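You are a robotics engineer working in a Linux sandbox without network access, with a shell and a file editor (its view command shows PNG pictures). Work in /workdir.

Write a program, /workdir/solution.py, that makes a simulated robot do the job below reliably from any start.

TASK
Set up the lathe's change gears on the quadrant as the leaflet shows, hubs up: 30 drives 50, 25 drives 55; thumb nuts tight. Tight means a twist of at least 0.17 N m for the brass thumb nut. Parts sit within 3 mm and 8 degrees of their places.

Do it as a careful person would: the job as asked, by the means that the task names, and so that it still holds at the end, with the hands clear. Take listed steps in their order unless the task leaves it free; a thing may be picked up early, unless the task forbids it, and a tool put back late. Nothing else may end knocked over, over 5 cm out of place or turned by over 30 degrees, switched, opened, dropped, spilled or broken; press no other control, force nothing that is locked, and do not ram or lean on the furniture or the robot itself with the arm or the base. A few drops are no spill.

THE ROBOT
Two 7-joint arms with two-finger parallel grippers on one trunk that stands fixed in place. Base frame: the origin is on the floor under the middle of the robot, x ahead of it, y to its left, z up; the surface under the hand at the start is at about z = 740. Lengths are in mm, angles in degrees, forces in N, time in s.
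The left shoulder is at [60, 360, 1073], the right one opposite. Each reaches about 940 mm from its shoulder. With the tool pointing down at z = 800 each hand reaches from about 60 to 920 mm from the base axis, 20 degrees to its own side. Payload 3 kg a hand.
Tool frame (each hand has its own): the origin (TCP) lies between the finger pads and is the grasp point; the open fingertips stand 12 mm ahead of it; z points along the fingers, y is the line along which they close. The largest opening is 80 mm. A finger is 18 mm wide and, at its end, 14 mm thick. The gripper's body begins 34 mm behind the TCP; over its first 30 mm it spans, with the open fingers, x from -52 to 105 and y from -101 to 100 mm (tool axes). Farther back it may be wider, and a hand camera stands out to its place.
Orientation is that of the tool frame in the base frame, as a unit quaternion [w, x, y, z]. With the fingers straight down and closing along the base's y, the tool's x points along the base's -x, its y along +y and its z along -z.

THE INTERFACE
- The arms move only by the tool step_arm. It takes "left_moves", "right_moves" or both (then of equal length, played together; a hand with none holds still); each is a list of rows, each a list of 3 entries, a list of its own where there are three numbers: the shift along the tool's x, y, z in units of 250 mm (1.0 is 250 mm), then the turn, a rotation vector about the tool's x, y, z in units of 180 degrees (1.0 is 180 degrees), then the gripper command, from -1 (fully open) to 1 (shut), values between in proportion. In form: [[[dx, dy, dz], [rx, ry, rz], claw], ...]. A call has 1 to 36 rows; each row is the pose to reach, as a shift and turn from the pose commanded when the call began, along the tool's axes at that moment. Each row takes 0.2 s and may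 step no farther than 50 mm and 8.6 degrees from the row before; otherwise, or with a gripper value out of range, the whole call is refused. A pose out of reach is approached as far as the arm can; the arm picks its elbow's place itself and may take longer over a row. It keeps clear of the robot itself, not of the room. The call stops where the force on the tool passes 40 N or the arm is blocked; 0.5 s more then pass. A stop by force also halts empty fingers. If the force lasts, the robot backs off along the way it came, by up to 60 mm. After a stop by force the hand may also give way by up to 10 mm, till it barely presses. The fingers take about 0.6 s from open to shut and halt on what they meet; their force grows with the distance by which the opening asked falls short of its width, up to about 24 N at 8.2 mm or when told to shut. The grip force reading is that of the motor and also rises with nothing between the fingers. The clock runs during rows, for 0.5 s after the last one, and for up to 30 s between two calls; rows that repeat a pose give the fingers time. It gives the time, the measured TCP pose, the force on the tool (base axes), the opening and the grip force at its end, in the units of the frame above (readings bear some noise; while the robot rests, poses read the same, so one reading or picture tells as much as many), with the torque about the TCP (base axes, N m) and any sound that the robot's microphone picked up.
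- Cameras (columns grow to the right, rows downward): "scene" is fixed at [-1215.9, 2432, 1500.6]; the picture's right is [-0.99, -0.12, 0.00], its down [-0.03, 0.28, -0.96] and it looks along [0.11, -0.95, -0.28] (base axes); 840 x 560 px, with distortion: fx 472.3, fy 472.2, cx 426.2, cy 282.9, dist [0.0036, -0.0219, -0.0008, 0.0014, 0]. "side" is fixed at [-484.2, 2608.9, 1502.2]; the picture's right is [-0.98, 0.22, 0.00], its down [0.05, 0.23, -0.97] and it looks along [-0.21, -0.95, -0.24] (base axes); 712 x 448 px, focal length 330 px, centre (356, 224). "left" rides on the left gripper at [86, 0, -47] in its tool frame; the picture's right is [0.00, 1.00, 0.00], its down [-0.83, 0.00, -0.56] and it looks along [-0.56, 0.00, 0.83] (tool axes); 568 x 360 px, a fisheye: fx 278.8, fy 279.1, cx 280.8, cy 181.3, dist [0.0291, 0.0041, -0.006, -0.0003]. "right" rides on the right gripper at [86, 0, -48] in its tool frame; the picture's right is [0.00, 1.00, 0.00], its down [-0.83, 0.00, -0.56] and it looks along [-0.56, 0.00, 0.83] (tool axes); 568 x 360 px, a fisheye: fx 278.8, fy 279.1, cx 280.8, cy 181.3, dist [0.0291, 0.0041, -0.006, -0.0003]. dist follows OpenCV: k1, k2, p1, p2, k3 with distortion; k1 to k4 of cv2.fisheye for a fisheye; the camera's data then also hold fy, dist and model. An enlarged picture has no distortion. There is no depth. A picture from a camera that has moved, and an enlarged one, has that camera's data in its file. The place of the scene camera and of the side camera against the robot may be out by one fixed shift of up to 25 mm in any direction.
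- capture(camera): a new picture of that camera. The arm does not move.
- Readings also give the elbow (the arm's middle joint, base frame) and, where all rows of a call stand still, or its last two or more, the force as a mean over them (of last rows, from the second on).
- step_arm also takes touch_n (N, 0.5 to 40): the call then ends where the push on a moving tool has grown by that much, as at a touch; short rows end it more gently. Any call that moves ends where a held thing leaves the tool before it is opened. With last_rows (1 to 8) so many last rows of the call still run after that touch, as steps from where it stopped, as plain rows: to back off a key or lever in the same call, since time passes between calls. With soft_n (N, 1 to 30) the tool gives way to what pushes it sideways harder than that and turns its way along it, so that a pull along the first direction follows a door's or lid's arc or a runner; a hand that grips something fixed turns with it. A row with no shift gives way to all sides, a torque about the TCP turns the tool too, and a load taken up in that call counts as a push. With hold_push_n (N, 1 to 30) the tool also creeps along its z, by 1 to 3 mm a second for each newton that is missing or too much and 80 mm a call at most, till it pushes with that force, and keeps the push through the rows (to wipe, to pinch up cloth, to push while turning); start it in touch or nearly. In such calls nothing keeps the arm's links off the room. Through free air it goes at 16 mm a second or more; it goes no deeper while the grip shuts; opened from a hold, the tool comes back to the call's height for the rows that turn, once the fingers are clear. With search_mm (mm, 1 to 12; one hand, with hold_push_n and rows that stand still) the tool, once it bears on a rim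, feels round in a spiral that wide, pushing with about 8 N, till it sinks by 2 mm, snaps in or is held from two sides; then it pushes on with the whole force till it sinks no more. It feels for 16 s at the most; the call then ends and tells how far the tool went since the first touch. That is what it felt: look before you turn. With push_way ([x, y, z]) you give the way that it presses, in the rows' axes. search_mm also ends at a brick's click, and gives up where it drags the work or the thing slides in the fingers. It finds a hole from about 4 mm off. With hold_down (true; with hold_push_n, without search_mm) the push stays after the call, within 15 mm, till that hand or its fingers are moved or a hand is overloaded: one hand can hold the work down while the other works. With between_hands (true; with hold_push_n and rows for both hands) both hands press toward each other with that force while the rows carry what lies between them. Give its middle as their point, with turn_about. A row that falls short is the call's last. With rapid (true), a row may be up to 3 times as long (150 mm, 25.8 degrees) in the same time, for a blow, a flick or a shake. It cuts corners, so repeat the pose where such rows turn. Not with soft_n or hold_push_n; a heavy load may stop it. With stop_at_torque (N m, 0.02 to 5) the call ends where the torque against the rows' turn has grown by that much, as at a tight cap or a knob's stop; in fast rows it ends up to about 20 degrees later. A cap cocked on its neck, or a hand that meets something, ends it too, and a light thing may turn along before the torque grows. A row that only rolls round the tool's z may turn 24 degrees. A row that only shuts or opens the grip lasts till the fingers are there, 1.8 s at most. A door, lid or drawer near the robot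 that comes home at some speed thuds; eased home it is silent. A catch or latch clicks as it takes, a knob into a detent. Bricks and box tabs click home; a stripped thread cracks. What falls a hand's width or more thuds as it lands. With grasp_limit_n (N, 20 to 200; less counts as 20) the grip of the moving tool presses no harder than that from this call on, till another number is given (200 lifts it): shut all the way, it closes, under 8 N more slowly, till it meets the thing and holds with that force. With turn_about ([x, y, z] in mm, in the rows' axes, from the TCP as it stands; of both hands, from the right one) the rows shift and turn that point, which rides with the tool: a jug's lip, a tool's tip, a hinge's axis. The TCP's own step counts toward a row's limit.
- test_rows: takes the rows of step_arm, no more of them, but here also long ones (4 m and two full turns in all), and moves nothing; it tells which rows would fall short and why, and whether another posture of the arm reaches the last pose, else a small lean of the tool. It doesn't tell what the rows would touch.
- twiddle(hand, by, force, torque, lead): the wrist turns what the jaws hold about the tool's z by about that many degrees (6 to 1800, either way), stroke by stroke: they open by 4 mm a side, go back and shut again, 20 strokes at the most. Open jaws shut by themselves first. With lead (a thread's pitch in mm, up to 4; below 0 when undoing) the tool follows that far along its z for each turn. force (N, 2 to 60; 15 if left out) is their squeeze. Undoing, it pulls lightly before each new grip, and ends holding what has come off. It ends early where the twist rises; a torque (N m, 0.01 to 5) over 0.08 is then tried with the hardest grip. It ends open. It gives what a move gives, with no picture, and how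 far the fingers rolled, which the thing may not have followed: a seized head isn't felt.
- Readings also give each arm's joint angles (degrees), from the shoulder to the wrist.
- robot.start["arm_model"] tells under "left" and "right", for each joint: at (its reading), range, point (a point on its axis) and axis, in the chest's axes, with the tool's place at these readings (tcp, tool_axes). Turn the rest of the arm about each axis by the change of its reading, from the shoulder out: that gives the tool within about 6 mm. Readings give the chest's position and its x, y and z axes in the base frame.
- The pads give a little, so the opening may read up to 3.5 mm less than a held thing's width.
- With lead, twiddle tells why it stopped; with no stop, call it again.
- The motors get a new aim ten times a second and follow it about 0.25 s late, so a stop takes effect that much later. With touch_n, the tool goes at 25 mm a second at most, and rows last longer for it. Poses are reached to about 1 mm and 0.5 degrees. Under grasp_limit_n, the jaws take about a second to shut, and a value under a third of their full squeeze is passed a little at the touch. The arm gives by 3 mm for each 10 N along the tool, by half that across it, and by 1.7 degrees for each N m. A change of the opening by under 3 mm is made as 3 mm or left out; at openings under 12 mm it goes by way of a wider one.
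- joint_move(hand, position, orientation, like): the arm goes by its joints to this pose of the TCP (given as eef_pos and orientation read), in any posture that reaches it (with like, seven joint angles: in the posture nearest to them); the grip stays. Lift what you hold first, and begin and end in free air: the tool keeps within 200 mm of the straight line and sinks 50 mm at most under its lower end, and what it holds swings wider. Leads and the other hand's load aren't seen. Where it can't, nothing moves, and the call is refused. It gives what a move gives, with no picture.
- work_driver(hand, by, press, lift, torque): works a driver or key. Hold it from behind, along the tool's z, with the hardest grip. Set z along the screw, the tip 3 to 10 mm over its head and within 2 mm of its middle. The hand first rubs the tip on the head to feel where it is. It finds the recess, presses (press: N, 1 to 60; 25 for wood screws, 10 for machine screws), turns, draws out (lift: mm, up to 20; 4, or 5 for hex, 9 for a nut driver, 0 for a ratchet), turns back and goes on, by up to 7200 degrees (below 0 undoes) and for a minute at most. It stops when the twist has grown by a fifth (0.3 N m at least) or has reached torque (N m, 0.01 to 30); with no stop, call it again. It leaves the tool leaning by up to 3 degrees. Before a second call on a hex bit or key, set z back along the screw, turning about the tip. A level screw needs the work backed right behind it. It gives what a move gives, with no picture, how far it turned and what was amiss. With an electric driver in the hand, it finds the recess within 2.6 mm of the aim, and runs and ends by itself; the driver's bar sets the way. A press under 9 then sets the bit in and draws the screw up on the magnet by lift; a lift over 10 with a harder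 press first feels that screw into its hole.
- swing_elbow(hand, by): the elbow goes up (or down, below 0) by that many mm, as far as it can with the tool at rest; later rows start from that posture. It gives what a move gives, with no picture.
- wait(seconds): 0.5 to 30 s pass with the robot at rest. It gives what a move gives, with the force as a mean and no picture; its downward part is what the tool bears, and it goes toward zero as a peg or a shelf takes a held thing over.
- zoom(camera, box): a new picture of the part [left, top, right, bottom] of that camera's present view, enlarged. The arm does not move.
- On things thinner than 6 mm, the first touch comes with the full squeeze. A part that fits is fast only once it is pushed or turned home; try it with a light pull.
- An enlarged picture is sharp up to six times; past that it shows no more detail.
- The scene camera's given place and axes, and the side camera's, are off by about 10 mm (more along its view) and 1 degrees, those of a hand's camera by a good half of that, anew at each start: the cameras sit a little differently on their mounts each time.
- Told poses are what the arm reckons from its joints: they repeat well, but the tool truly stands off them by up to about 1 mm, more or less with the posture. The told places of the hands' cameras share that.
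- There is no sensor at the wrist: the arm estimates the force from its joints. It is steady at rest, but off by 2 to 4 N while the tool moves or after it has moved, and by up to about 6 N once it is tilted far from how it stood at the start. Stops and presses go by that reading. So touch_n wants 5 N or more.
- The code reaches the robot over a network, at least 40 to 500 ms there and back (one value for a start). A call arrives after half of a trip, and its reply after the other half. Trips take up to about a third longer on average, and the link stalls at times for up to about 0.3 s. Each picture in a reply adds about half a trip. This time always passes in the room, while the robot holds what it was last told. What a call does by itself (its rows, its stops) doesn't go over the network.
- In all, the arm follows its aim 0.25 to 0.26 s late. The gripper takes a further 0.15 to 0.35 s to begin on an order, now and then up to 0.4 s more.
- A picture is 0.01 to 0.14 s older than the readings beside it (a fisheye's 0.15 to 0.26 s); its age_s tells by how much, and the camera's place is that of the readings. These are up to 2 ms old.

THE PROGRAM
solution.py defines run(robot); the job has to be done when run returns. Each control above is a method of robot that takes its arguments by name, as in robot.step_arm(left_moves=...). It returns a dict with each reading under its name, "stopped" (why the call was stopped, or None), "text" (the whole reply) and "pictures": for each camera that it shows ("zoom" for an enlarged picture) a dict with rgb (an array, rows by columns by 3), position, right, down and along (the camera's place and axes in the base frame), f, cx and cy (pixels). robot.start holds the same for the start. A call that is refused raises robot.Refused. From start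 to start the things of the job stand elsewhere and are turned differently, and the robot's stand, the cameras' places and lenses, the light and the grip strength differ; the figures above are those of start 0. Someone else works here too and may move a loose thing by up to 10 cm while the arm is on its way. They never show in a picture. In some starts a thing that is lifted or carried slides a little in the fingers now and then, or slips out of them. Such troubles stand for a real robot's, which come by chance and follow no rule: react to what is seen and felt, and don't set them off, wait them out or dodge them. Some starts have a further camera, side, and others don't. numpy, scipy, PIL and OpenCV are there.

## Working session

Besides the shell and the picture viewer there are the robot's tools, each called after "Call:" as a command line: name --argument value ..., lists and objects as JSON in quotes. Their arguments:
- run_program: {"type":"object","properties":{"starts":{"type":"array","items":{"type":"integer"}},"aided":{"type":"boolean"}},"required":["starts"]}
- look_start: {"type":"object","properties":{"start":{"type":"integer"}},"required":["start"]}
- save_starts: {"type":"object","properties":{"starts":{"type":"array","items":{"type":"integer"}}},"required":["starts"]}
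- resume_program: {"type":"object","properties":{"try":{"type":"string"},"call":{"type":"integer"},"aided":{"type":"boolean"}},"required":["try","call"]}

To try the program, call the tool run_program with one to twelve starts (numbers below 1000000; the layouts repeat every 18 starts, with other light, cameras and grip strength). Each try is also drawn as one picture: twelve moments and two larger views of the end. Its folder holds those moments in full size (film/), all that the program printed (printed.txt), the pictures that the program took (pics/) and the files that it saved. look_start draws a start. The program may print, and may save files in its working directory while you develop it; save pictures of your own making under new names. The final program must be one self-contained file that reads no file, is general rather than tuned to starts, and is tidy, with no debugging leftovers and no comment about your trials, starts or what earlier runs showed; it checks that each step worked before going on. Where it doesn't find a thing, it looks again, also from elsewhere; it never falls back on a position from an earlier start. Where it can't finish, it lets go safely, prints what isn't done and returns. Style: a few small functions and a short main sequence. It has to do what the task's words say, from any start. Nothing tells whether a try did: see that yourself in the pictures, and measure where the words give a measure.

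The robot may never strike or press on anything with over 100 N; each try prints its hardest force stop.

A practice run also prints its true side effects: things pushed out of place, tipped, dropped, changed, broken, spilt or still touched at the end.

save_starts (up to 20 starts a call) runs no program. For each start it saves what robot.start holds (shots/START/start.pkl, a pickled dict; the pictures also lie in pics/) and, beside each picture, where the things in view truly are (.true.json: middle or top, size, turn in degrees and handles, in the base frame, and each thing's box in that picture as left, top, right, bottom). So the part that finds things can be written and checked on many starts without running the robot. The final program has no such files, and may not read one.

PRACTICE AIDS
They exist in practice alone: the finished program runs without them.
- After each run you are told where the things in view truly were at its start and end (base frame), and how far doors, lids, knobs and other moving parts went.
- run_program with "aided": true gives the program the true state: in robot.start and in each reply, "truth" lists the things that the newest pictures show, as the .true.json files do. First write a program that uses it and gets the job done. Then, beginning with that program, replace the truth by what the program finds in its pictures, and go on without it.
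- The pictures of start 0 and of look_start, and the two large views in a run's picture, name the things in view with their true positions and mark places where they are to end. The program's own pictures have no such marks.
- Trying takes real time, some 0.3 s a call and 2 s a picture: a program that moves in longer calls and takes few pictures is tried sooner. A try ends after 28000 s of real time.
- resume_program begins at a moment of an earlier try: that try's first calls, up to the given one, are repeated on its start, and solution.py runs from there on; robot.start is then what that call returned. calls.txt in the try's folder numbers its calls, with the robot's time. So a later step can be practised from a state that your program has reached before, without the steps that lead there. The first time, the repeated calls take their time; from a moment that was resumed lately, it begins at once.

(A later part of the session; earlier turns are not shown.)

Call:
run_program --starts '[49,52,44,18,19,20,22,24]'

```text
start 49: the program ran to its end; ended at 1272 s after 333 calls; force stops 0; side effects: none; picture: runs/037_start49/film.png
truly, at the start (base frame, mm): twenty five tooth gear middle [713.0, -89.0, 757.0], turned -18.0 degrees; thirty tooth gear middle [774.0, 201.0, 757.0], turned -138.0 degrees; fifty tooth gear middle [586.0, 360.0, 757.0], turned 128.0 degrees; fifty five tooth gear middle [740.0, -195.0, 757.0], turned -90.0 degrees; bronze spacer middle [498.0, 183.0, 748.0], turned -25.0 degrees; bronze spacer middle [752.0, 345.0, 757.0], turned 82.0 degrees; black stud washer middle [585.0, 260.0, 759.0], turned -90.0 degrees; black stud washer middle [585.0, 200.0, 759.0], turned -90.0 degrees; black stud washer middle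 [585.0, 140.0, 759.0], turned -90.0 degrees; brass thumb nut middle [527.0, -154.0, 751.0], turned 105.0 degrees; brass thumb nut middle [501.0, 87.0, 746.0], turned -99.0 degrees; brass thumb nut middle [507.0, 20.0, 746.0], turned -86.0 degrees; gear quadrant middle [690.0, 55.0, 790.0], turned -90.0 degrees; gear kit board middle [670.0, 55.0, 751.0], turned -90.0 degrees; yellow duster middle [678.0, 525.0, 766.0], its own corners [[654.0, 479.0, 741.0], [568.0, 539.0, 744.0], [713.0, 518.0, 810.0], [729.0, 438.0, 747.0]], 19% lying open; forty tooth gear middle [645.0, -195.0, 757.0], turned -90.0 degrees
truly, at the end (base frame, mm): twenty five tooth gear middle [703.0, 55.0, 806.0], turned 17.0 degrees; thirty tooth gear middle [683.0, 101.0, 789.0], turned -131.0 degrees; fifty tooth gear middle [703.0, 55.0, 789.0], turned 78.0 degrees; fifty five tooth gear middle [682.0, 10.0, 806.0], turned -98.0 degrees; bronze spacer middle [682.0, 10.0, 789.0], turned -2.0 degrees; bronze spacer middle [683.0, 101.0, 806.0], turned 93.0 degrees; black stud washer middle [682.0, 10.0, 817.0], turned -85.0 degrees; black stud washer middle [704.0, 55.0, 817.0], turned -82.0 degrees; black stud washer middle [682.0, 101.0, 817.0], turned -142.0 degrees; brass thumb nut middle [682.0, 10.0, 825.0], turned 128.0 degrees; brass thumb nut middle [683.0, 101.0, 825.0], turned -85.0 degrees; brass thumb nut middle [704.0, 55.0, 825.0], turned -83.0 degrees; forty tooth gear middle [645.0, -195.0, 757.0], turned -90.0 degrees; yellow duster middle [678.0, 525.0, 766.0], its own corners [[654.0, 479.0, 741.0], [568.0, 539.0, 744.0], [713.0, 518.0, 810.0], [729.0, 438.0, 747.0]], 19% lying open; gear quadrant middle [690.0, 55.0, 790.0], turned -91.0 degrees; gear kit board middle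 [670.0, 55.0, 751.0], turned -90.0 degrees
 pitch -24 w 22.5 thumb nut [0.25 0.26 3.69] ax [ 0.1  0.  -1. ] ph -179.0
[291 969s]   fit thumb nut [ 522.19 -154.46  862.01] ax [-0.47 -0.    0.88] ph -1.4 0.86
[291 969s] hold thumb nut [ 0.49 -0.05  4.26] ax [ 0.07 -0.   -1.  ] ph -179.0 w 22.5
[291 969s] plan_place 4
Trying again: the thumb nut needs a better hold.
[291 969s] plan_place 0
[294 979s] feel 1.4 [430.75  90.02 755.27] off [0.55 0.58 1.13] F [-0.8, -0.7, 3.4]
[296 983s] aside 0 4 thumb nut [429.96  89.97 752.05] ax [-0. -0.  1.] ph -1.0
[298 986s]   fit None 0.0
[300 989s]   fit None 0.0
[300 989s] INSPECT leadscrew thumb nut None
[303 997s]   fit thumb nut [431.13  89.95 753.06] ax [-0. -0.  1.] ph 0.0 0.89
[306 1003s] feel 0.5 [431.12  89.95 755.48] off [-0.22  0.15 -0.38] F [0.0, -0.1, 0.5]
[308 1008s] picked left yaw -36 pitch 0 w 22.6 thumb nut [-0.27  0.01  2.04] ax [ 0. -0. -1.] ph 144.4
[309 1008s]   fit thumb nut [430.02  89.76 862.98] ax [-0. -0.  1.] ph 0.0 0.86
[309 1008s] hold thumb nut [-0.01 -0.16  3.02] ax [-0. -0. -1.] ph 144.3 w 22.6
[309 1008s] plan_place 0
[311 1013s] sight [-0.05 -0.08 -0.05] -0.49
[312 1013s]   fit thumb nut [682.64   8.65 862.96] ax [-0.   -0.01  1.  ] ph 35.4 0.85
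[312 1013s] hold thumb nut [-0.03 -0.16  3.04] ax [-0. -0. -1.] ph 144.3 w 22.6
[314 1018s]    * step_arm left [681.9, 9.2, 842.4] [1.7, -1.5, 2.3] 22.6 stopped in row 7 (left hand): the force on the tool changed by as much as was asked; the c []
[314 1018s] feel 2.7 [682.19   9.31 839.7 ] off [-0.29 -0.11  2.7 ] F [1.7, -1.5, 2.3]
[315 1085s]    * twiddle left [681.8, 9.3, 838.8] [1.5, 1.4, 1.6] 35.9  [] {'hand': 'left', 'by': 1100, 'torque': 0.1, 'lead': 1.25} 1100.0
[316 1155s]    * twiddle left [681.4, 9.6, 836.2] [2.2, -0.9, 1.4] 35.9  [] {'hand': 'left', 'by': 1100, 'torque': 0.1, 'lead': 1.25} 940.0
[317 1179s]    * twiddle left [681.5, 8.8, 835.6] [1.9, 2.5, -0.2] 35.9 the twist at the wrist rose to the torque asked for [] {'hand': 'left', 'by': 1100, 'torque': 0.1, 'lead': 1.25} 86.0
[318 1188s]    * twiddle left [681.2, 9.1, 835.9] [1.1, -0.8, 1.5] 35.9  [] {'hand': 'left', 'by': 60, 'torque': 0.27} 60.0
[328 1250s] wring [682.9   9.7 833.5]
[329 1262s]    * twiddle left [682.5, 8.5, 833.5] [0.3, -0.3, 1.7] 35.9 the twist at the wrist rose to the torque asked for [] {'hand': 'left', 'by': 40, 'torque': 0.18} 2.0
[332 1267s]   fit thumb nut [681.99   9.33 831.5 ] ax [-0.01  0.    1.  ] ph 0.0 0.86
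[332 1267s] INSPECT leadscrew thumb nut [-0.49  0.1   0.98]
[333 1272s] END cpu 57

start 52: the program ran to its end; ended at 1260 s after 309 calls; force stops 0; side effects: none; picture: runs/037_start52/film.png
truly, at the start (base frame, mm): twenty five tooth gear middle [824.0, 141.0, 757.0], turned -71.0 degrees; thirty tooth gear middle [756.0, 190.0, 757.0], turned -90.0 degrees; fifty tooth gear middle [825.0, 294.0, 757.0], turned 123.0 degrees; fifty five tooth gear middle [832.0, -264.0, 757.0], turned 17.0 degrees; bronze spacer middle [705.0, 282.0, 757.0], turned 141.0 degrees; bronze spacer middle [559.0, 99.0, 748.0], turned -137.0 degrees; black stud washer middle [635.0, 210.0, 759.0], turned -90.0 degrees; black stud washer middle [635.0, 150.0, 759.0], turned -90.0 degrees; black stud washer middle [635.0, 90.0, 759.0], turned -90.0 degrees; brass thumb nut middle [542.0, -65.0, 746.0], turned -131.0 degrees; brass thumb nut middle [660.0, -152.0, 755.0], turned -136.0 degrees; brass thumb nut middle [557.0, 43.0, 746.0], turned -24.0 degrees; gear quadrant middle [740.0, 5.0, 790.0], turned -90.0 degrees; gear kit board middle [720.0, 5.0, 751.0], turned -90.0 degrees; forty tooth gear middle [695.0, -245.0, 757.0], turned -90.0 degrees; yellow duster middle [728.0, 475.0, 766.0], its own corners [[703.0, 430.0, 741.0], [618.0, 489.0, 744.0], [763.0, 468.0, 810.0], [779.0, 388.0, 747.0]], 19% lying open
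truly, at the end (base frame, mm): twenty five tooth gear middle [754.0, 5.0, 806.0], turned -56.0 degrees; thirty tooth gear middle [733.0, 51.0, 789.0], turned -79.0 degrees; fifty tooth gear middle [754.0, 5.0, 789.0], turned 76.0 degrees; fifty five tooth gear middle [732.0, -40.0, 806.0], turned 21.0 degrees; bronze spacer middle [732.0, -40.0, 789.0], turned 148.0 degrees; bronze spacer middle [733.0, 51.0, 806.0], turned -126.0 degrees; black stud washer middle [733.0, -41.0, 817.0], turned -80.0 degrees; black stud washer middle [733.0, 51.0, 817.0], turned -75.0 degrees; black stud washer middle [754.0, 5.0, 817.0], turned -72.0 degrees; brass thumb nut middle [733.0, 51.0, 825.0], turned -171.0 degrees; brass thumb nut middle [754.0, 5.0, 825.0], turned -163.0 degrees; brass thumb nut middle [732.0, -40.0, 825.0], turned -14.0 degrees; forty tooth gear middle [695.0, -245.0, 757.0], turned -90.0 degrees; gear quadrant middle [740.0, 5.0, 790.0], turned -91.0 degrees; yellow duster middle [728.0, 475.0, 766.0], its own corners [[703.0, 430.0, 741.0], [618.0, 489.0, 744.0], [763.0, 468.0, 810.0], [779.0, 388.0, 747.0]], 19% lying open; gear kit board middle [720.0, 5.0, 751.0], turned -90.0 degrees
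261 878s]    * twiddle right [753.7, 5.1, 835.1] [-0.6, 2.2, 0.0] 35.8  [] {'hand': 'right', 'by': 60, 'torque': 0.27} 60.0
[270 933s] wring [753.9   5.  834.5]
[271 948s]    * twiddle right [754.1, 4.6, 834.4] [-0.1, 0.5, 0.1] 36.2  [] {'hand': 'right', 'by': 40, 'torque': 0.18} 40.0
[272 969s]    * twiddle right [754.6, 4.9, 834.7] [0.6, -0.5, 0.3] 36.8 the twist at the wrist rose to the torque asked for [] {'hand': 'right', 'by': 50, 'torque': 0.18} 24.0
[275 973s]   fit thumb nut [753.99   5.15 831.62] ax [-0.01  0.    1.  ] ph -0.0 0.85
[275 973s] INSPECT middle thumb nut [ 0.54 -0.32  1.24]
[275 973s] == STEP thumb nut leadscrew
[278 981s]   fit thumb nut [556.35  42.4  752.65] ax [ 0. -0.  1.] ph 0.0 0.89
[281 988s] feel 0.7 [556.35  42.4  755.07] off [ 0.05 -0.2   0.63] F [1.8, -2.1, 2.7]
[283 992s] picked left yaw -16 pitch 0 w 22.8 thumb nut [0.09 0.17 3.05] ax [ 0. -0. -1.] ph 163.8
[284 992s]   fit thumb nut [555.15  42.1  864.32] ax [-0.  0.  1.] ph 0.0 0.85
[284 992s] hold thumb nut [-0.11 -0.17  2.38] ax [ 0.01 -0.   -1.  ] ph 163.8 w 22.8
[284 992s] plan_place 0
[286 997s] sight [ 0.16 -0.12  0.05] -0.39
[287 997s]   fit thumb nut [733.19 -39.59 861.94] ax [-0.  0.  1.] ph 16.1 0.85
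[287 997s] hold thumb nut [-0.2  -0.19  2.46] ax [ 0.01  0.   -1.  ] ph 163.8 w 22.8
[289 1002s] feel 2.6 [732.34 -40.1  839.07] off [ 0.26 -0.3   2.53] F [-1.5, -2.3, 3.6]
[290 1067s]    * twiddle left [732.3, -39.8, 837.2] [0.0, -3.7, 2.2] 36.8  [] {'hand': 'left', 'by': 1100, 'torque': 0.1, 'lead': 1.25} 1100.0
[291 1134s]    * twiddle left [732.8, -40.6, 834.4] [1.7, -1.0, 1.5] 35.8  [] {'hand': 'left', 'by': 1100, 'torque': 0.1, 'lead': 1.25} 930.0
[292 1158s]    * twiddle left [732.2, -41.0, 834.6] [0.4, -3.3, -0.8] 35.8 the twist at the wrist rose to the torque asked for [] {'hand': 'left', 'by': 1100, 'torque': 0.1, 'lead': 1.25} 86.0
[293 1166s]    * twiddle left [731.8, -40.6, 834.7] [0.8, -1.0, -0.2] 35.8  [] {'hand': 'left', 'by': 60, 'torque': 0.27} 60.0
[303 1228s] wring [732.7 -40.7 833.7]
[304 1235s]    * twiddle left [732.3, -40.8, 833.8] [1.1, -2.9, 0.7] 36.2  [] {'hand': 'left', 'by': 40, 'torque': 0.18} 40.0
[305 1248s]    * twiddle left [732.2, -40.6, 834.0] [2.1, -3.8, 1.3] 36.8 the twist at the wrist rose to the torque asked for [] {'hand': 'left', 'by': 50, 'torque': 0.18} 17.0
[308 1254s]   fit thumb nut [732.45 -40.2  831.77] ax [-0. -0.  1.] ph 0.0 0.85
[308 1254s] INSPECT leadscrew thumb nut [-0.17  0.02  1.4 ]
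[309 1260s] END cpu 54

start 44: the program ran to its end; ended at 1249 s after 312 calls; force stops 0; side effects: none; picture: runs/037_start44/film.png
truly, at the start (base frame, mm): twenty five tooth gear middle [777.0, -125.0, 757.0], turned 101.0 degrees; thirty tooth gear middle [739.0, 266.0, 757.0], turned -165.0 degrees; fifty tooth gear middle [720.0, 358.0, 757.0], turned 102.0 degrees; fifty five tooth gear middle [769.0, -253.0, 757.0], turned 167.0 degrees; bronze spacer middle [781.0, 105.0, 757.0], turned 77.0 degrees; bronze spacer middle [634.0, 359.0, 757.0], turned 103.0 degrees; black stud washer middle [585.0, 260.0, 759.0], turned -90.0 degrees; black stud washer middle [585.0, 200.0, 759.0], turned -90.0 degrees; black stud washer middle [585.0, 140.0, 759.0], turned -90.0 degrees; brass thumb nut middle [542.0, 112.0, 755.0], turned 119.0 degrees; brass thumb nut middle [506.0, -70.0, 746.0], turned -43.0 degrees; brass thumb nut middle [543.0, 56.0, 755.0], turned 40.0 degrees; yellow duster middle [678.0, 525.0, 766.0], its own corners [[654.0, 479.0, 741.0], [568.0, 539.0, 744.0], [713.0, 518.0, 810.0], [729.0, 438.0, 747.0]], 19% lying open; gear quadrant middle [690.0, 55.0, 790.0], turned -90.0 degrees; gear kit board middle [670.0, 55.0, 751.0], turned -90.0 degrees; forty tooth gear middle [645.0, -195.0, 757.0], turned -90.0 degrees
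truly, at the end (base frame, mm): twenty five tooth gear middle [704.0, 55.0, 806.0], turned 77.0 degrees; thirty tooth gear middle [683.0, 101.0, 789.0], turned -158.0 degrees; fifty tooth gear middle [704.0, 54.0, 789.0], turned 52.0 degrees; fifty five tooth gear middle [682.0, 9.0, 806.0], turned 170.0 degrees; bronze spacer middle [683.0, 101.0, 806.0], turned 97.0 degrees; bronze spacer middle [682.0, 9.0, 789.0], turned 106.0 degrees; black stud washer middle [682.0, 9.0, 817.0], turned -83.0 degrees; black stud washer middle [705.0, 55.0, 817.0], turned -35.0 degrees; black stud washer middle [683.0, 101.0, 817.0], turned -143.0 degrees; brass thumb nut middle [704.0, 55.0, 825.0], turned 70.0 degrees; brass thumb nut middle [683.0, 9.0, 825.0], turned -69.0 degrees; brass thumb nut middle [683.0, 100.0, 825.0], turned 67.0 degrees; forty tooth gear middle [645.0, -195.0, 757.0], turned -90.0 degrees; yellow duster middle [678.0, 525.0, 766.0], its own corners [[654.0, 479.0, 741.0], [568.0, 539.0, 744.0], [713.0, 518.0, 810.0], [729.0, 438.0, 747.0]], 19% lying open; gear leaflet middle [928.0, 18.0, 873.0], turned -90.0 degrees; gear quadrant middle [690.0, 55.0, 790.0], turned -90.0 degrees
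t rose to the torque asked for [] {'hand': 'right', 'by': 1100, 'torque': 0.1, 'lead': 1.25} 251.0
[267 884s]    * twiddle right [704.6, 53.7, 829.7] [0.5, -0.2, 1.1] 36.1  [] {'hand': 'right', 'by': 60, 'torque': 0.27} 60.0
[276 938s] wring [704.8  53.5 832.8]
[277 950s]    * twiddle right [704.5, 53.7, 832.8] [-0.3, -1.7, 1.5] 35.9 the twist at the wrist rose to the torque asked for [] {'hand': 'right', 'by': 40, 'torque': 0.18} 2.0
[280 954s]   fit thumb nut [704.43  53.72 831.02] ax [-0.01  0.    1.  ] ph 0.0 0.87
[280 954s] INSPECT middle thumb nut [-0.02 -0.21  1.13]
[280 954s] == STEP thumb nut leadscrew
[282 958s]   fit thumb nut [505.63 -71.14 752.52] ax [0. 0. 1.] ph -0.0 0.88
[285 964s] feel 1.0 [505.64 -71.13 754.96] off [-0.44  0.83  0.34] F [0.3, 0.8, 2.9]
[287 968s] picked right yaw 20 pitch 0 w 23.0 thumb nut [-0.11 -0.94  2.78] ax [-0.01  0.   -1.  ] ph -159.9
[288 968s]   fit thumb nut [505.93 -70.21 861.69] ax [ 0.   -0.01  1.  ] ph -0.0 0.89
[288 968s] hold thumb nut [-0.37  0.07  3.51] ax [-0.   -0.01 -1.  ] ph -159.9 w 23.0
[288 968s] plan_place 0
[290 973s] sight [-0.65  0.23 -0.17] -0.32
[291 973s]   fit thumb nut [683.23   8.35 861.82] ax [ 0.   -0.01  1.  ] ph -19.9 0.86
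[291 973s] hold thumb nut [-0.32  0.05  3.48] ax [-0.   -0.01 -1.  ] ph -159.9 w 23.0
[293 978s] feel 2.9 [682.37   8.48 839.41] off [ 0.03 -0.18  2.89] F [-2.5, -1.1, 7.9]
[294 1048s]    * twiddle right [683.1, 7.5, 837.9] [-0.1, 0.5, 1.0] 36.3  [] {'hand': 'right', 'by': 1100, 'torque': 0.1, 'lead': 1.25} 990.0
[295 1115s]    * twiddle right [683.3, 8.7, 834.0] [0.6, -0.8, 1.6] 37.5  [] {'hand': 'right', 'by': 1100, 'torque': 0.1, 'lead': 1.25} 890.0
[296 1152s]    * twiddle right [682.7, 7.6, 832.6] [-0.7, -0.6, 2.5] 36.6 the twist at the wrist rose to the torque asked for [] {'hand': 'right', 'by': 1100, 'torque': 0.1, 'lead': 1.25} 261.0
[297 1160s]    * twiddle right [682.9, 8.4, 832.4] [-0.3, 1.1, 2.6] 36.3  [] {'hand': 'right', 'by': 60, 'torque': 0.27} 60.0
[306 1214s] wring [683.1   8.2 833.8]
[307 1222s]    * twiddle right [683.3, 8.3, 833.8] [0.2, 0.2, 0.9] 36.3  [] {'hand': 'right', 'by': 40, 'torque': 0.18} 40.0
[308 1240s]    * twiddle right [683.3, 8.3, 834.2] [0.0, 0.7, 2.3] 36.8 the twist at the wrist rose to the torque asked for [] {'hand': 'right', 'by': 50, 'torque': 0.18} 2.0
[311 1244s]   fit thumb nut [683.13   8.68 830.67] ax [-0.01 -0.    1.  ] ph 0.0 0.88
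[311 1244s] INSPECT leadscrew thumb nut [-0.35  0.33  0.77]
[312 1248s] END cpu 52

start 18: the program ran to its end; ended at 1414 s after 519 calls; force stops 0; side effects: none; picture: runs/037_start18/film.png
truly, at the start (base frame, mm): twenty five tooth gear middle [733.0, -126.0, 757.0], turned -99.0 degrees; thirty tooth gear middle [792.0, 234.0, 757.0], turned -170.0 degrees; fifty tooth gear middle [828.0, 331.0, 757.0], turned 65.0 degrees; fifty five tooth gear middle [790.0, -195.0, 757.0], turned -90.0 degrees; bronze spacer middle [620.0, 348.0, 757.0], turned 19.0 degrees; bronze spacer middle [821.0, 137.0, 757.0], turned -170.0 degrees; black stud washer middle [635.0, 260.0, 759.0], turned -90.0 degrees; black stud washer middle [635.0, 200.0, 759.0], turned -90.0 degrees; black stud washer middle [635.0, 140.0, 759.0], turned -90.0 degrees; brass thumb nut middle [549.0, -104.0, 746.0], turned 71.0 degrees; brass thumb nut middle [592.0, -213.0, 755.0], turned 150.0 degrees; brass thumb nut middle [657.0, -138.0, 755.0], turned -105.0 degrees; gear quadrant middle [740.0, 55.0, 790.0], turned -90.0 degrees; gear kit board middle [720.0, 55.0, 751.0], turned -90.0 degrees; forty tooth gear middle [695.0, -195.0, 757.0], turned -90.0 degrees; yellow duster middle [728.0, 525.0, 766.0], its own corners [[703.0, 480.0, 741.0], [618.0, 539.0, 744.0], [763.0, 518.0, 810.0], [779.0, 438.0, 747.0]], 19% lying open
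truly, at the end (base frame, mm): twenty five tooth gear middle [754.0, 55.0, 806.0], turned -79.0 degrees; thirty tooth gear middle [733.0, 101.0, 789.0], turned -163.0 degrees; fifty tooth gear middle [754.0, 55.0, 789.0], turned 18.0 degrees; fifty five tooth gear middle [732.0, 10.0, 806.0], turned -99.0 degrees; bronze spacer middle [733.0, 101.0, 806.0], turned -167.0 degrees; black stud washer middle [732.0, 9.0, 817.0], turned -82.0 degrees; black stud washer middle [753.0, 55.0, 817.0], turned -78.0 degrees; brass thumb nut middle [754.0, 55.0, 825.0], turned 97.0 degrees; brass thumb nut middle [592.0, -213.0, 755.0], turned 150.0 degrees; brass thumb nut middle [733.0, 101.0, 825.0], turned -78.0 degrees; forty tooth gear middle [695.0, -195.0, 757.0], turned -90.0 degrees; yellow duster middle [728.0, 525.0, 766.0], its own corners [[703.0, 480.0, 741.0], [618.0, 539.0, 744.0], [763.0, 518.0, 810.0], [779.0, 438.0, 747.0]], 19% lying open; gear quadrant middle [740.0, 55.0, 790.0], turned -91.0 degrees; gear kit board middle [720.0, 55.0, 751.0], turned -90.0 degrees; gear leaflet middle [977.0, 18.0, 873.0], turned -90.0 degrees
50 1280s] INSPECT leadscrew thumb nut None
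[452 1284s]   fit None 0.0
Trying again: the thumb nut is no longer where it lay.
[455 1287s]   id [634.93 248.15 760.  ] None
[456 1287s]   id [633.43 189.65 760.  ] None
[457 1287s]   id [691.93  86.15 760.  ] None
[458 1287s]   id [694.93 138.65 760.  ] None
[459 1287s]   id [723.43  -5.35 760.  ] None
[460 1287s]   id [693.43 -29.35 760.  ] None
[462 1304s]   fit None 0.0
[464 1308s]   fit None 0.0
[464 1308s] INSPECT leadscrew thumb nut None
[467 1312s]   id [696.88 136.54 760.  ] thumb nut [688.94 128.49 763.2 ] ax [-1.    0.01 -0.02] ph 179.7
[468 1312s]   id [695.38 486.04 760.  ] None
[469 1312s]   id [651.88 484.54 760.  ] None
[470 1312s]   id [695.38  96.04 760.  ] thumb nut [688.68  99.72 764.94] ax [-1.    0.01 -0.02] ph 179.7
[472 1323s]   fit None 0.0
Trying again: the thumb nut is no longer where it lay.
[475 1326s]   id [633.94 248.99 760.  ] None
[476 1326s]   id [722.44  -6.01 760.  ] None
[477 1326s]   id [692.44 137.99 760.  ] None
[478 1326s]   id [635.44 190.49 760.  ] None
[480 1338s]   fit None 0.0
[482 1342s]   fit None 0.0
[482 1342s] INSPECT leadscrew thumb nut None
[484 1345s]   fit None 0.0
Trying again: the thumb nut is no longer where it lay.
[487 1348s]   id [635.18 248.72 760.  ] None
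[488 1348s]   id [692.18  85.22 760.  ] None
[489 1348s]   id [722.18  -1.78 760.  ] None
[490 1348s]   id [635.18 190.22 760.  ] None
[491 1348s]   id [695.18 137.72 760.  ] None
[492 1348s]   id [693.68 -28.78 760.  ] None
[494 1364s]   fit None 0.0
[496 1367s]   fit None 0.0
[496 1367s] INSPECT leadscrew thumb nut None
[499 1371s]   id [695.38 486.04 760.  ] None
[500 1371s]   id [692.38  84.04 760.  ] thumb nut [688.7   97.15 760.6 ] ax [-1.    0.01 -0.02] ph 179.6
[501 1371s]   id [692.38 136.54 760.  ] thumb nut [688.82 128.48 763.71] ax [-1.    0.01 -0.03] ph 179.8
[502 1371s]   id [665.38 492.04 760.  ] None
[503 1371s]   id [779.38 480.04 760.  ] None
[505 1384s]   fit None 0.0
Trying again: the thumb nut is no longer where it lay.
[508 1388s]   id [633.82 248.98 760.  ] None
[509 1388s]   id [723.82  -7.52 760.  ] None
[510 1388s]   id [695.32 137.98 760.  ] None
[511 1388s]   id [635.32 190.48 760.  ] None
[512 1388s]   id [693.82 -30.02 760.  ] None
[514 1401s]   fit None 0.0
[516 1405s]   fit None 0.0
[516 1405s] INSPECT leadscrew thumb nut None
[518 1408s]   fit None 0.0
Stopped: the thumb nut is no longer where it lay. Not done: thumb nut on the leadscrew stud
[519 1413s] END cpu 238

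start 19: the program ran to its end; ended at 1145 s after 313 calls; force stops 0; side effects: none; picture: runs/037_start19/film.png
truly, at the start (base frame, mm): twenty five tooth gear middle [641.0, -118.0, 757.0], turned 103.0 degrees; thirty tooth gear middle [724.0, 206.0, 757.0], turned 178.0 degrees; fifty tooth gear middle [565.0, 337.0, 757.0], turned 132.0 degrees; fifty five tooth gear middle [778.0, -246.0, 757.0], turned 39.0 degrees; bronze spacer middle [777.0, 119.0, 757.0], turned -100.0 degrees; bronze spacer middle [764.0, 295.0, 757.0], turned 165.0 degrees; black stud washer middle [585.0, 260.0, 759.0], turned -90.0 degrees; black stud washer middle [585.0, 200.0, 759.0], turned -90.0 degrees; black stud washer middle [585.0, 140.0, 759.0], turned -90.0 degrees; brass thumb nut middle [499.0, 15.0, 746.0], turned 17.0 degrees; brass thumb nut middle [500.0, -46.0, 746.0], turned 113.0 degrees; brass thumb nut middle [599.0, 67.0, 755.0], turned 32.0 degrees; forty tooth gear middle [645.0, -195.0, 757.0], turned -90.0 degrees; gear quadrant middle [690.0, 55.0, 790.0], turned -90.0 degrees; gear kit board middle [670.0, 55.0, 751.0], turned -90.0 degrees; yellow duster middle [678.0, 525.0, 766.0], its own corners [[653.0, 480.0, 741.0], [568.0, 539.0, 744.0], [713.0, 518.0, 810.0], [729.0, 438.0, 747.0]], 19% lying open
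truly, at the end (base frame, mm): twenty five tooth gear middle [704.0, 55.0, 806.0], turned 85.0 degrees; thirty tooth gear middle [683.0, 101.0, 789.0], turned 178.0 degrees; fifty tooth gear middle [704.0, 55.0, 789.0], turned 87.0 degrees; fifty five tooth gear middle [682.0, 10.0, 806.0], turned 42.0 degrees; bronze spacer middle [683.0, 101.0, 806.0], turned -80.0 degrees; bronze spacer middle [682.0, 10.0, 789.0], turned 168.0 degrees; black stud washer middle [682.0, 10.0, 817.0], turned -84.0 degrees; black stud washer middle [704.0, 55.0, 817.0], turned -75.0 degrees; black stud washer middle [683.0, 101.0, 817.0], turned -139.0 degrees; brass thumb nut middle [704.0, 55.0, 825.0], turned -16.0 degrees; brass thumb nut middle [683.0, 101.0, 825.0], turned 75.0 degrees; brass thumb nut middle [682.0, 10.0, 825.0], turned 52.0 degrees; forty tooth gear middle [645.0, -195.0, 757.0], turned -90.0 degrees; yellow duster middle [678.0, 525.0, 766.0], its own corners [[653.0, 480.0, 741.0], [568.0, 539.0, 744.0], [713.0, 518.0, 810.0], [729.0, 438.0, 747.0]], 19% lying open; gear quadrant middle [690.0, 55.0, 790.0], turned -91.0 degrees; gear leaflet middle [931.0, 39.0, 873.0], turned -91.0 degrees
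5.9  [] {'hand': 'right', 'by': 1100, 'torque': 0.1, 'lead': 1.25} 980.0
[275 809s]    * twiddle right [704.3, 56.4, 834.6] [0.6, -0.1, -0.4] 35.9  [] {'hand': 'right', 'by': 1100, 'torque': 0.1, 'lead': 1.25} 900.0
[276 843s]    * twiddle right [704.3, 56.3, 833.0] [1.3, 1.2, 1.5] 35.9 the twist at the wrist rose to the torque asked for [] {'hand': 'right', 'by': 1100, 'torque': 0.1, 'lead': 1.25} 251.0
[277 855s]    * twiddle right [704.3, 56.2, 833.1] [0.5, 0.9, 0.3] 35.9 the twist at the wrist rose to the torque asked for [] {'hand': 'right', 'by': 60, 'torque': 0.27} 2.0
[280 860s]   fit thumb nut [704.58  56.48 832.46] ax [-0.01 -0.    1.  ] ph -0.0 0.85
[280 860s] INSPECT middle thumb nut [0.76 0.06 1.65]
[280 860s] == STEP thumb nut leadscrew
[283 868s]   fit thumb nut [598.62  66.74 761.37] ax [ 0.01 -0.    1.  ] ph -0.0 0.85
[286 874s] feel 0.1 [598.64  66.73 763.83] off [0.06 0.07 0.07] F [-0.4, -0.6, 2.9]
[288 878s] picked left yaw -28 pitch 0 w 23.2 thumb nut [ 0.06 -0.08  2.53] ax [-0.01 -0.   -1.  ] ph 152.0
[289 878s]   fit thumb nut [599.06  66.48 862.92] ax [ 0. -0.  1.] ph 0.4 0.87
[289 878s] hold thumb nut [ 0.03 -0.26  2.88] ax [-0.01 -0.   -1.  ] ph 152.0 w 23.2
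[289 878s] plan_place 0
[291 881s] sight [ 0.29 -0.24  0.36] -0.28
[292 881s]   fit thumb nut [682.65   9.14 862.11] ax [ 0.   -0.01  1.  ] ph 27.8 0.85
[292 881s] hold thumb nut [-0.25 -0.26  3.09] ax [-0.01 -0.01 -1.  ] ph 152.0 w 23.2
[294 885s] feel 2.4 [682.19   9.33 839.56] off [0.31 0.07 2.34] F [-4.6, 2.5, 4.9]
[295 947s]    * twiddle left [682.9, 9.1, 840.1] [-1.8, 0.4, 0.5] 36.5  [] {'hand': 'left', 'by': 1100, 'torque': 0.1, 'lead': 1.25} 960.0
[296 1016s]    * twiddle left [682.4, 10.1, 837.5] [-1.5, -0.2, 0.6] 37.5  [] {'hand': 'left', 'by': 1100, 'torque': 0.1, 'lead': 1.25} 900.0
[297 1054s]    * twiddle left [682.9, 9.2, 836.4] [-2.0, -0.7, 0.2] 37.0 the twist at the wrist rose to the torque asked for [] {'hand': 'left', 'by': 1100, 'torque': 0.1, 'lead': 1.25} 262.0
[298 1062s]    * twiddle left [683.1, 9.1, 836.6] [-0.2, -0.6, 0.4] 36.2  [] {'hand': 'left', 'by': 60, 'torque': 0.27} 60.0
[308 1123s] wring [682.2   9.1 833.1]
[309 1136s]    * twiddle left [682.4, 8.8, 833.2] [-0.6, -0.5, 0.7] 37.0 the twist at the wrist rose to the torque asked for [] {'hand': 'left', 'by': 40, 'torque': 0.18} 21.0
[312 1141s]   fit thumb nut [682.12   9.33 831.46] ax [-0.  0.  1.] ph -0.0 0.84
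[312 1141s] INSPECT leadscrew thumb nut [-0.23 -0.03  1.55]
[313 1145s] END cpu 61

start 20: the program ran to its end; ended at 1266 s after 311 calls; force stops 0; side effects: none; picture: runs/037_start20/film.png
truly, at the start (base frame, mm): twenty five tooth gear middle [690.0, -78.0, 757.0], turned -102.0 degrees; thirty tooth gear middle [684.0, 328.0, 757.0], turned -154.0 degrees; fifty tooth gear middle [767.0, 363.0, 757.0], turned -89.0 degrees; fifty five tooth gear middle [790.0, -195.0, 757.0], turned -90.0 degrees; bronze spacer middle [784.0, 261.0, 757.0], turned 13.0 degrees; bronze spacer middle [672.0, 267.0, 757.0], turned 175.0 degrees; black stud washer middle [635.0, 260.0, 759.0], turned -90.0 degrees; black stud washer middle [635.0, 200.0, 759.0], turned -90.0 degrees; black stud washer middle [635.0, 140.0, 759.0], turned -90.0 degrees; brass thumb nut middle [619.0, -153.0, 755.0], turned 178.0 degrees; brass thumb nut middle [506.0, -22.0, 746.0], turned -146.0 degrees; brass thumb nut middle [552.0, 115.0, 746.0], turned 122.0 degrees; forty tooth gear middle [695.0, -195.0, 757.0], turned -90.0 degrees; gear quadrant middle [740.0, 55.0, 790.0], turned -90.0 degrees; gear kit board middle [720.0, 55.0, 751.0], turned -90.0 degrees
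truly, at the end (base frame, mm): twenty five tooth gear middle [754.0, 55.0, 806.0], turned -43.0 degrees; thirty tooth gear middle [733.0, 101.0, 789.0], turned -150.0 degrees; fifty tooth gear middle [753.0, 55.0, 789.0], turned -141.0 degrees; fifty five tooth gear middle [732.0, 10.0, 806.0], turned -90.0 degrees; bronze spacer middle [731.0, 10.0, 789.0], turned 20.0 degrees; bronze spacer middle [733.0, 101.0, 806.0], turned -177.0 degrees; black stud washer middle [731.0, 10.0, 817.0], turned -89.0 degrees; black stud washer middle [732.0, 101.0, 817.0], turned -81.0 degrees; black stud washer middle [753.0, 56.0, 817.0], turned -77.0 degrees; brass thumb nut middle [753.0, 55.0, 825.0], turned -148.0 degrees; brass thumb nut middle [733.0, 101.0, 825.0], turned -115.0 degrees; brass thumb nut middle [732.0, 10.0, 825.0], turned 139.0 degrees; forty tooth gear middle [695.0, -195.0, 757.0], turned -90.0 degrees; yellow duster middle [728.0, 525.0, 766.0], its own corners [[704.0, 479.0, 741.0], [618.0, 539.0, 744.0], [763.0, 518.0, 810.0], [779.0, 438.0, 747.0]], 19% lying open; gear quadrant middle [739.0, 56.0, 790.0], turned -91.0 degrees; gear kit board middle [720.0, 55.0, 751.0], turned -90.0 degrees
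': 'left', 'by': 1100, 'torque': 0.1, 'lead': 1.25} 900.0
[264 883s]    * twiddle left [754.0, 55.3, 833.6] [0.5, 0.3, -1.5] 35.8 the twist at the wrist rose to the torque asked for [] {'hand': 'left', 'by': 1100, 'torque': 0.1, 'lead': 1.25} 302.0
[265 891s]    * twiddle left [753.5, 55.1, 833.9] [1.2, 0.6, -0.8] 36.0  [] {'hand': 'left', 'by': 60, 'torque': 0.27} 60.0
[275 954s] wring [754.1  54.7 834. ]
[276 968s]    * twiddle left [754.1, 54.5, 834.1] [0.5, 0.2, -0.8] 37.0 the twist at the wrist rose to the torque asked for [] {'hand': 'left', 'by': 40, 'torque': 0.18} 2.0
[279 972s]   fit thumb nut [754.31  55.   831.44] ax [-0.01  0.    1.  ] ph 0.0 0.84
[279 972s] INSPECT middle thumb nut [ 0.26 -0.32  0.93]
[279 972s] == STEP thumb nut leadscrew
[281 976s]   fit thumb nut [551.82 115.56 752.74] ax [0.01 0.   1.  ] ph -0.0 0.85
[284 983s] feel 0.6 [551.84 115.56 755.21] off [ 0.36  0.34 -0.41] F [1.0, 0.3, -0.4]
[286 988s] picked left yaw -28 pitch 0 w 23.0 thumb nut [ 0.18 -0.48  2.06] ax [-0.01  0.   -1.  ] ph 151.9
[287 988s]   fit thumb nut [552.45 116.28 862.99] ax [ 0. -0.  1.] ph 0.1 0.85
[287 988s] hold thumb nut [-0.45  0.11  2.81] ax [-0. -0. -1.] ph 151.9 w 23.0
[287 988s] plan_place 0
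[289 993s] sight [ 0.01 -0.24 -0.08] -0.41
[290 993s]   fit thumb nut [733.41   9.11 862.37] ax [ 0.01 -0.    1.  ] ph 27.9 0.84
[290 993s] hold thumb nut [-0.41  0.12  2.82] ax [-0.01 -0.   -1.  ] ph 151.9 w 23.0
[292 998s] feel 2.8 [732.25   9.45 839.45] off [-0.15 -0.15  2.75] F [-2.0, 1.9, 5.7]
[293 1060s]    * twiddle left [732.6, 9.0, 839.1] [1.5, 0.0, -0.9] 36.5  [] {'hand': 'left', 'by': 1100, 'torque': 0.1, 'lead': 1.25} 950.0
[294 1132s]    * twiddle left [731.9, 9.5, 835.1] [-0.4, 0.5, -0.2] 37.0  [] {'hand': 'left', 'by': 1100, 'torque': 0.1, 'lead': 1.25} 900.0
[295 1170s]    * twiddle left [732.1, 9.5, 834.0] [0.6, 0.2, -0.7] 37.0 the twist at the wrist rose to the torque asked for [] {'hand': 'left', 'by': 1100, 'torque': 0.1, 'lead': 1.25} 313.0
[296 1178s]    * twiddle left [731.9, 9.5, 834.0] [0.4, 0.0, -1.1] 36.0  [] {'hand': 'left', 'by': 60, 'torque': 0.27} 60.0
[306 1241s] wring [733.2  10.3 834. ]
[307 1255s]    * twiddle left [732.5, 8.7, 833.9] [2.8, 0.3, 0.4] 37.0 the twist at the wrist rose to the torque asked for [] {'hand': 'left', 'by': 40, 'torque': 0.18} 22.0
[310 1260s]   fit thumb nut [732.43  10.27 831.4 ] ax [-0.01 -0.    1.  ] ph 0.0 0.86
[310 1260s] INSPECT leadscrew thumb nut [-0.49  0.49  0.89]
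[311 1266s] END cpu 56

start 22: the program ran to its end; ended at 1204 s after 324 calls; force stops 0; side effects: none; picture: runs/037_start22/film.png
truly, at the start (base frame, mm): twenty five tooth gear middle [678.0, -185.0, 757.0], turned 112.0 degrees; thirty tooth gear middle [568.0, 239.0, 757.0], turned -166.0 degrees; fifty tooth gear middle [740.0, 205.0, 757.0], turned -90.0 degrees; fifty five tooth gear middle [740.0, -318.0, 757.0], turned 139.0 degrees; bronze spacer middle [543.0, 104.0, 757.0], turned 10.0 degrees; bronze spacer middle [785.0, 33.0, 757.0], turned 84.0 degrees; black stud washer middle [585.0, 160.0, 759.0], turned -90.0 degrees; black stud washer middle [585.0, 100.0, 759.0], turned -90.0 degrees; black stud washer middle [585.0, 40.0, 759.0], turned -90.0 degrees; brass thumb nut middle [426.0, -166.0, 746.0], turned -113.0 degrees; brass thumb nut middle [565.0, -140.0, 755.0], turned 61.0 degrees; brass thumb nut middle [537.0, -223.0, 755.0], turned -160.0 degrees; forty tooth gear middle [645.0, -295.0, 757.0], turned -90.0 degrees; gear quadrant middle [690.0, -45.0, 790.0], turned -90.0 degrees; gear kit board middle [670.0, -45.0, 751.0], turned -90.0 degrees; gear leaflet middle [921.0, -36.0, 873.0], turned -89.0 degrees
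truly, at the end (base frame, mm): twenty five tooth gear middle [704.0, -45.0, 806.0], turned 100.0 degrees; thirty tooth gear middle [683.0, 1.0, 789.0], turned -155.0 degrees; fifty tooth gear middle [704.0, -45.0, 789.0], turned -130.0 degrees; fifty five tooth gear middle [682.0, -90.0, 806.0], turned 146.0 degrees; bronze spacer middle [683.0, -91.0, 789.0], turned 38.0 degrees; bronze spacer middle [683.0, 1.0, 806.0], turned 104.0 degrees; black stud washer middle [704.0, -45.0, 817.0], turned -140.0 degrees; black stud washer middle [682.0, -90.0, 817.0], turned -136.0 degrees; black stud washer middle [683.0, 0.0, 817.0], turned -68.0 degrees; brass thumb nut middle [704.0, -45.0, 825.0], turned -148.0 degrees; brass thumb nut middle [683.0, -90.0, 825.0], turned 32.0 degrees; brass thumb nut middle [683.0, 1.0, 825.0], turned -179.0 degrees; forty tooth gear middle [645.0, -295.0, 757.0], turned -90.0 degrees; gear quadrant middle [690.0, -45.0, 790.0], turned -90.0 degrees; yellow duster middle [678.0, 425.0, 766.0], its own corners [[654.0, 380.0, 741.0], [568.0, 439.0, 744.0], [713.0, 418.0, 810.0], [729.0, 338.0, 747.0]], 19% lying open; gear kit board middle [670.0, -45.0, 751.0], turned -90.0 degrees
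: 1.25} 900.0
[279 852s]    * twiddle right [704.1, -45.5, 837.3] [0.8, 0.9, 0.6] 35.9 the twist at the wrist rose to the torque asked for [] {'hand': 'right', 'by': 1100, 'torque': 0.1, 'lead': 1.25} 262.0
[280 860s]    * twiddle right [704.1, -45.5, 837.5] [1.0, 0.0, 0.7] 35.9  [] {'hand': 'right', 'by': 60, 'torque': 0.27} 60.0
[289 913s] wring [704.5 -45.5 833.9]
[290 926s]    * twiddle right [704.6, -45.7, 834.0] [0.6, -0.2, 0.4] 37.0 the twist at the wrist rose to the torque asked for [] {'hand': 'right', 'by': 40, 'torque': 0.18} 12.0
[293 930s]   fit thumb nut [704.73 -45.25 831.78] ax [-0.  0.  1.] ph 0.0 0.84
[293 930s] INSPECT middle thumb nut [ 0.34 -0.11  1.05]
[293 930s] == STEP thumb nut leadscrew
[295 933s]   fit thumb nut [ 565.47 -140.13  761.86] ax [ 0.01 -0.    1.  ] ph 0.0 0.87
[298 939s] feel 0.7 [ 565.48 -140.13  764.32] off [-0.48  0.33  0.38] F [1.8, 0.1, 2.0]
[300 943s] picked right yaw 24 pitch 0 w 22.9 thumb nut [-0.28 -0.5   2.84] ax [-0.01 -0.   -1.  ] ph -155.9
[301 943s]   fit thumb nut [ 565.17 -139.95  862.54] ax [ 0.01 -0.01  1.  ] ph -0.6 0.9
[301 943s] hold thumb nut [ 0.41 -0.1   3.16] ax [-0.01 -0.02 -1.  ] ph -155.9 w 22.9
[301 943s] plan_place 0
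[303 946s] sight [ 0.42 -0.18  0.08] -0.78
[304 946s]   fit thumb nut [682.94 -90.6  863.2 ] ax [ 0.01 -0.02  1.  ] ph -24.0 0.87
[304 946s] hold thumb nut [ 0.36 -0.1   3.2 ] ax [-0.01 -0.02 -1.  ] ph -155.9 w 22.9
[306 950s] feel 2.8 [683.58 -90.95 840.21] off [-0.08  0.15  2.79] F [-0.9, -0.4, 5.7]
[307 1019s]    * twiddle right [683.0, -91.0, 840.3] [0.7, -0.2, 1.3] 35.9  [] {'hand': 'right', 'by': 1100, 'torque': 0.1, 'lead': 1.25} 1000.0
[308 1086s]    * twiddle right [683.2, -90.8, 837.1] [1.5, -0.1, 2.2] 35.9  [] {'hand': 'right', 'by': 1100, 'torque': 0.1, 'lead': 1.25} 900.0
[309 1122s]    * twiddle right [682.8, -91.0, 835.6] [1.6, -0.8, 2.1] 35.9 the twist at the wrist rose to the torque asked for [] {'hand': 'right', 'by': 1100, 'torque': 0.1, 'lead': 1.25} 261.0
[310 1130s]    * twiddle right [682.7, -90.8, 835.5] [1.2, -1.4, 1.1] 35.9  [] {'hand': 'right', 'by': 60, 'torque': 0.27} 60.0
[319 1184s] wring [683.1 -91.  834.5]
[320 1196s]    * twiddle right [683.0, -91.0, 834.5] [0.1, 0.2, 2.3] 37.0 the twist at the wrist rose to the torque asked for [] {'hand': 'right', 'by': 40, 'torque': 0.18} 11.0
[323 1200s]   fit thumb nut [683.35 -91.1  831.47] ax [-0. -0.  1.] ph -0.0 0.84
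[323 1200s] INSPECT leadscrew thumb nut [-0.07 -0.33  0.73]
[324 1204s] END cpu 60

start 24: the program ran to its end; ended at 1283 s after 328 calls; force stops 0; side effects: none; picture: runs/037_start24/film.png
truly, at the start (base frame, mm): twenty five tooth gear middle [757.0, -82.0, 757.0], turned -175.0 degrees; thirty tooth gear middle [626.0, 328.0, 757.0], turned 92.0 degrees; fifty tooth gear middle [749.0, 347.0, 757.0], turned 72.0 degrees; fifty five tooth gear middle [732.0, -222.0, 757.0], turned -85.0 degrees; bronze spacer middle [502.0, 171.0, 748.0], turned 124.0 degrees; bronze spacer middle [679.0, 237.0, 757.0], turned -113.0 degrees; black stud washer middle [585.0, 260.0, 759.0], turned -90.0 degrees; black stud washer middle [585.0, 200.0, 759.0], turned -90.0 degrees; black stud washer middle [585.0, 140.0, 759.0], turned -90.0 degrees; brass thumb nut middle [504.0, -197.0, 746.0], turned 94.0 degrees; brass thumb nut middle [524.0, -133.0, 750.0], turned -101.0 degrees; brass thumb nut middle [563.0, 79.0, 755.0], turned 124.0 degrees; gear quadrant middle [690.0, 55.0, 790.0], turned -90.0 degrees; gear kit board middle [670.0, 55.0, 751.0], turned -90.0 degrees; forty tooth gear middle [645.0, -195.0, 757.0], turned -90.0 degrees; yellow duster middle [678.0, 525.0, 766.0], its own corners [[654.0, 479.0, 741.0], [568.0, 539.0, 744.0], [713.0, 518.0, 810.0], [729.0, 438.0, 747.0]], 19% lying open
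truly, at the end (base frame, mm): twenty five tooth gear middle [704.0, 56.0, 806.0], turned 168.0 degrees; thirty tooth gear middle [683.0, 101.0, 789.0], turned 92.0 degrees; fifty tooth gear middle [704.0, 55.0, 789.0], turned 16.0 degrees; fifty five tooth gear middle [682.0, 10.0, 806.0], turned -88.0 degrees; bronze spacer middle [683.0, 101.0, 806.0], turned 147.0 degrees; bronze spacer middle [682.0, 10.0, 789.0], turned -96.0 degrees; black stud washer middle [682.0, 10.0, 817.0], turned -85.0 degrees; black stud washer middle [703.0, 55.0, 817.0], turned -81.0 degrees; black stud washer middle [683.0, 101.0, 817.0], turned -141.0 degrees; brass thumb nut middle [683.0, 101.0, 825.0], turned 60.0 degrees; brass thumb nut middle [704.0, 55.0, 825.0], turned -114.0 degrees; brass thumb nut middle [682.0, 10.0, 825.0], turned 140.0 degrees; forty tooth gear middle [645.0, -195.0, 757.0], turned -90.0 degrees; yellow duster middle [678.0, 525.0, 766.0], its own corners [[654.0, 479.0, 741.0], [568.0, 539.0, 744.0], [713.0, 518.0, 810.0], [729.0, 438.0, 747.0]], 19% lying open; gear quadrant middle [690.0, 55.0, 790.0], turned -91.0 degrees; gear kit board middle [670.0, 55.0, 751.0], turned -90.0 degrees
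 to the torque asked for [] {'hand': 'left', 'by': 1100, 'torque': 0.1, 'lead': 1.25} 285.0
[281 915s]    * twiddle left [703.5, 55.2, 834.4] [1.4, 0.7, -2.2] 35.9  [] {'hand': 'left', 'by': 60, 'torque': 0.27} 60.0
[291 977s] wring [704.6  57.2 832.9]
[292 990s]    * twiddle left [703.5, 55.9, 832.6] [0.7, 0.2, -1.0] 37.0 the twist at the wrist rose to the torque asked for [] {'hand': 'left', 'by': 40, 'torque': 0.18} 1.0
[295 994s]   fit thumb nut [703.26  57.16 830.03] ax [-0.01 -0.    1.  ] ph 0.0 0.87
[295 994s] INSPECT middle thumb nut [-0.64  1.2   0.58]
[295 994s] == STEP thumb nut leadscrew
[297 997s]   fit thumb nut [562.5   80.28 760.66] ax [ 0. -0.  1.] ph 0.0 0.86
[300 1003s] feel 0.6 [562.51  80.27 763.07] off [ 0.59  0.13 -0.07] F [2.1, 0.0, 1.3]
[302 1008s] picked left yaw -28 pitch 0 w 23.1 thumb nut [ 0.48 -0.4   2.34] ax [-0.01  0.01 -1.  ] ph 151.9
[303 1008s]   fit thumb nut [563.56  80.72 863.72] ax [-0.   -0.01  1.  ] ph 0.6 0.84
[303 1008s] hold thumb nut [0.2  0.27 2.38] ax [-0.01 -0.01 -1.  ] ph 151.9 w 23.1
[303 1008s] plan_place 0
[305 1011s] sight [-1.1   0.96  0.04] -0.36
[306 1011s]   fit thumb nut [682.09  10.28 860.96] ax [ 0.   -0.01  1.  ] ph 27.8 0.86
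[306 1011s] hold thumb nut [0.13 0.27 2.44] ax [-0.01 -0.01 -1.  ] ph 151.9 w 23.1
[308 1016s] feel 2.5 [681.6   11.09 838.14] off [0.   0.11 2.46] F [-2.0, 1.8, 3.4]
[309 1079s]    * twiddle left [681.4, 11.1, 837.7] [1.2, 0.4, -0.2] 36.3  [] {'hand': 'left', 'by': 1100, 'torque': 0.1, 'lead': 1.25} 960.0
[310 1150s]    * twiddle left [681.3, 11.2, 835.6] [-0.1, 0.1, -0.2] 36.8  [] {'hand': 'left', 'by': 1100, 'torque': 0.1, 'lead': 1.25} 900.0
[311 1187s]    * twiddle left [681.8, 12.1, 835.4] [0.3, 0.5, -1.3] 35.9 the twist at the wrist rose to the torque asked for [] {'hand': 'left', 'by': 1100, 'torque': 0.1, 'lead': 1.25} 301.0
[312 1196s]    * twiddle left [681.8, 11.1, 835.4] [0.9, 0.0, -1.1] 35.9  [] {'hand': 'left', 'by': 60, 'torque': 0.27} 60.0
[322 1258s] wring [683.1   9.9 832.8]
[323 1272s]    * twiddle left [682.8, 9.3, 832.8] [0.9, 1.1, 0.0] 37.0 the twist at the wrist rose to the torque asked for [] {'hand': 'left', 'by': 40, 'torque': 0.18} 21.0
[325 1275s]    * swing_elbow left [682.8, 8.9, 866.0] [-0.1, 0.4, -1.5] 37.0  ['left hand out of reach, approached as far as the arm can: row 1']
[327 1278s]   fit thumb nut [682.47  10.92 830.1 ] ax [-0.01  0.    1.  ] ph 0.0 0.87
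[327 1278s] INSPECT leadscrew thumb nut [-0.29  0.41  0.65]
[328 1283s] END cpu 59
```

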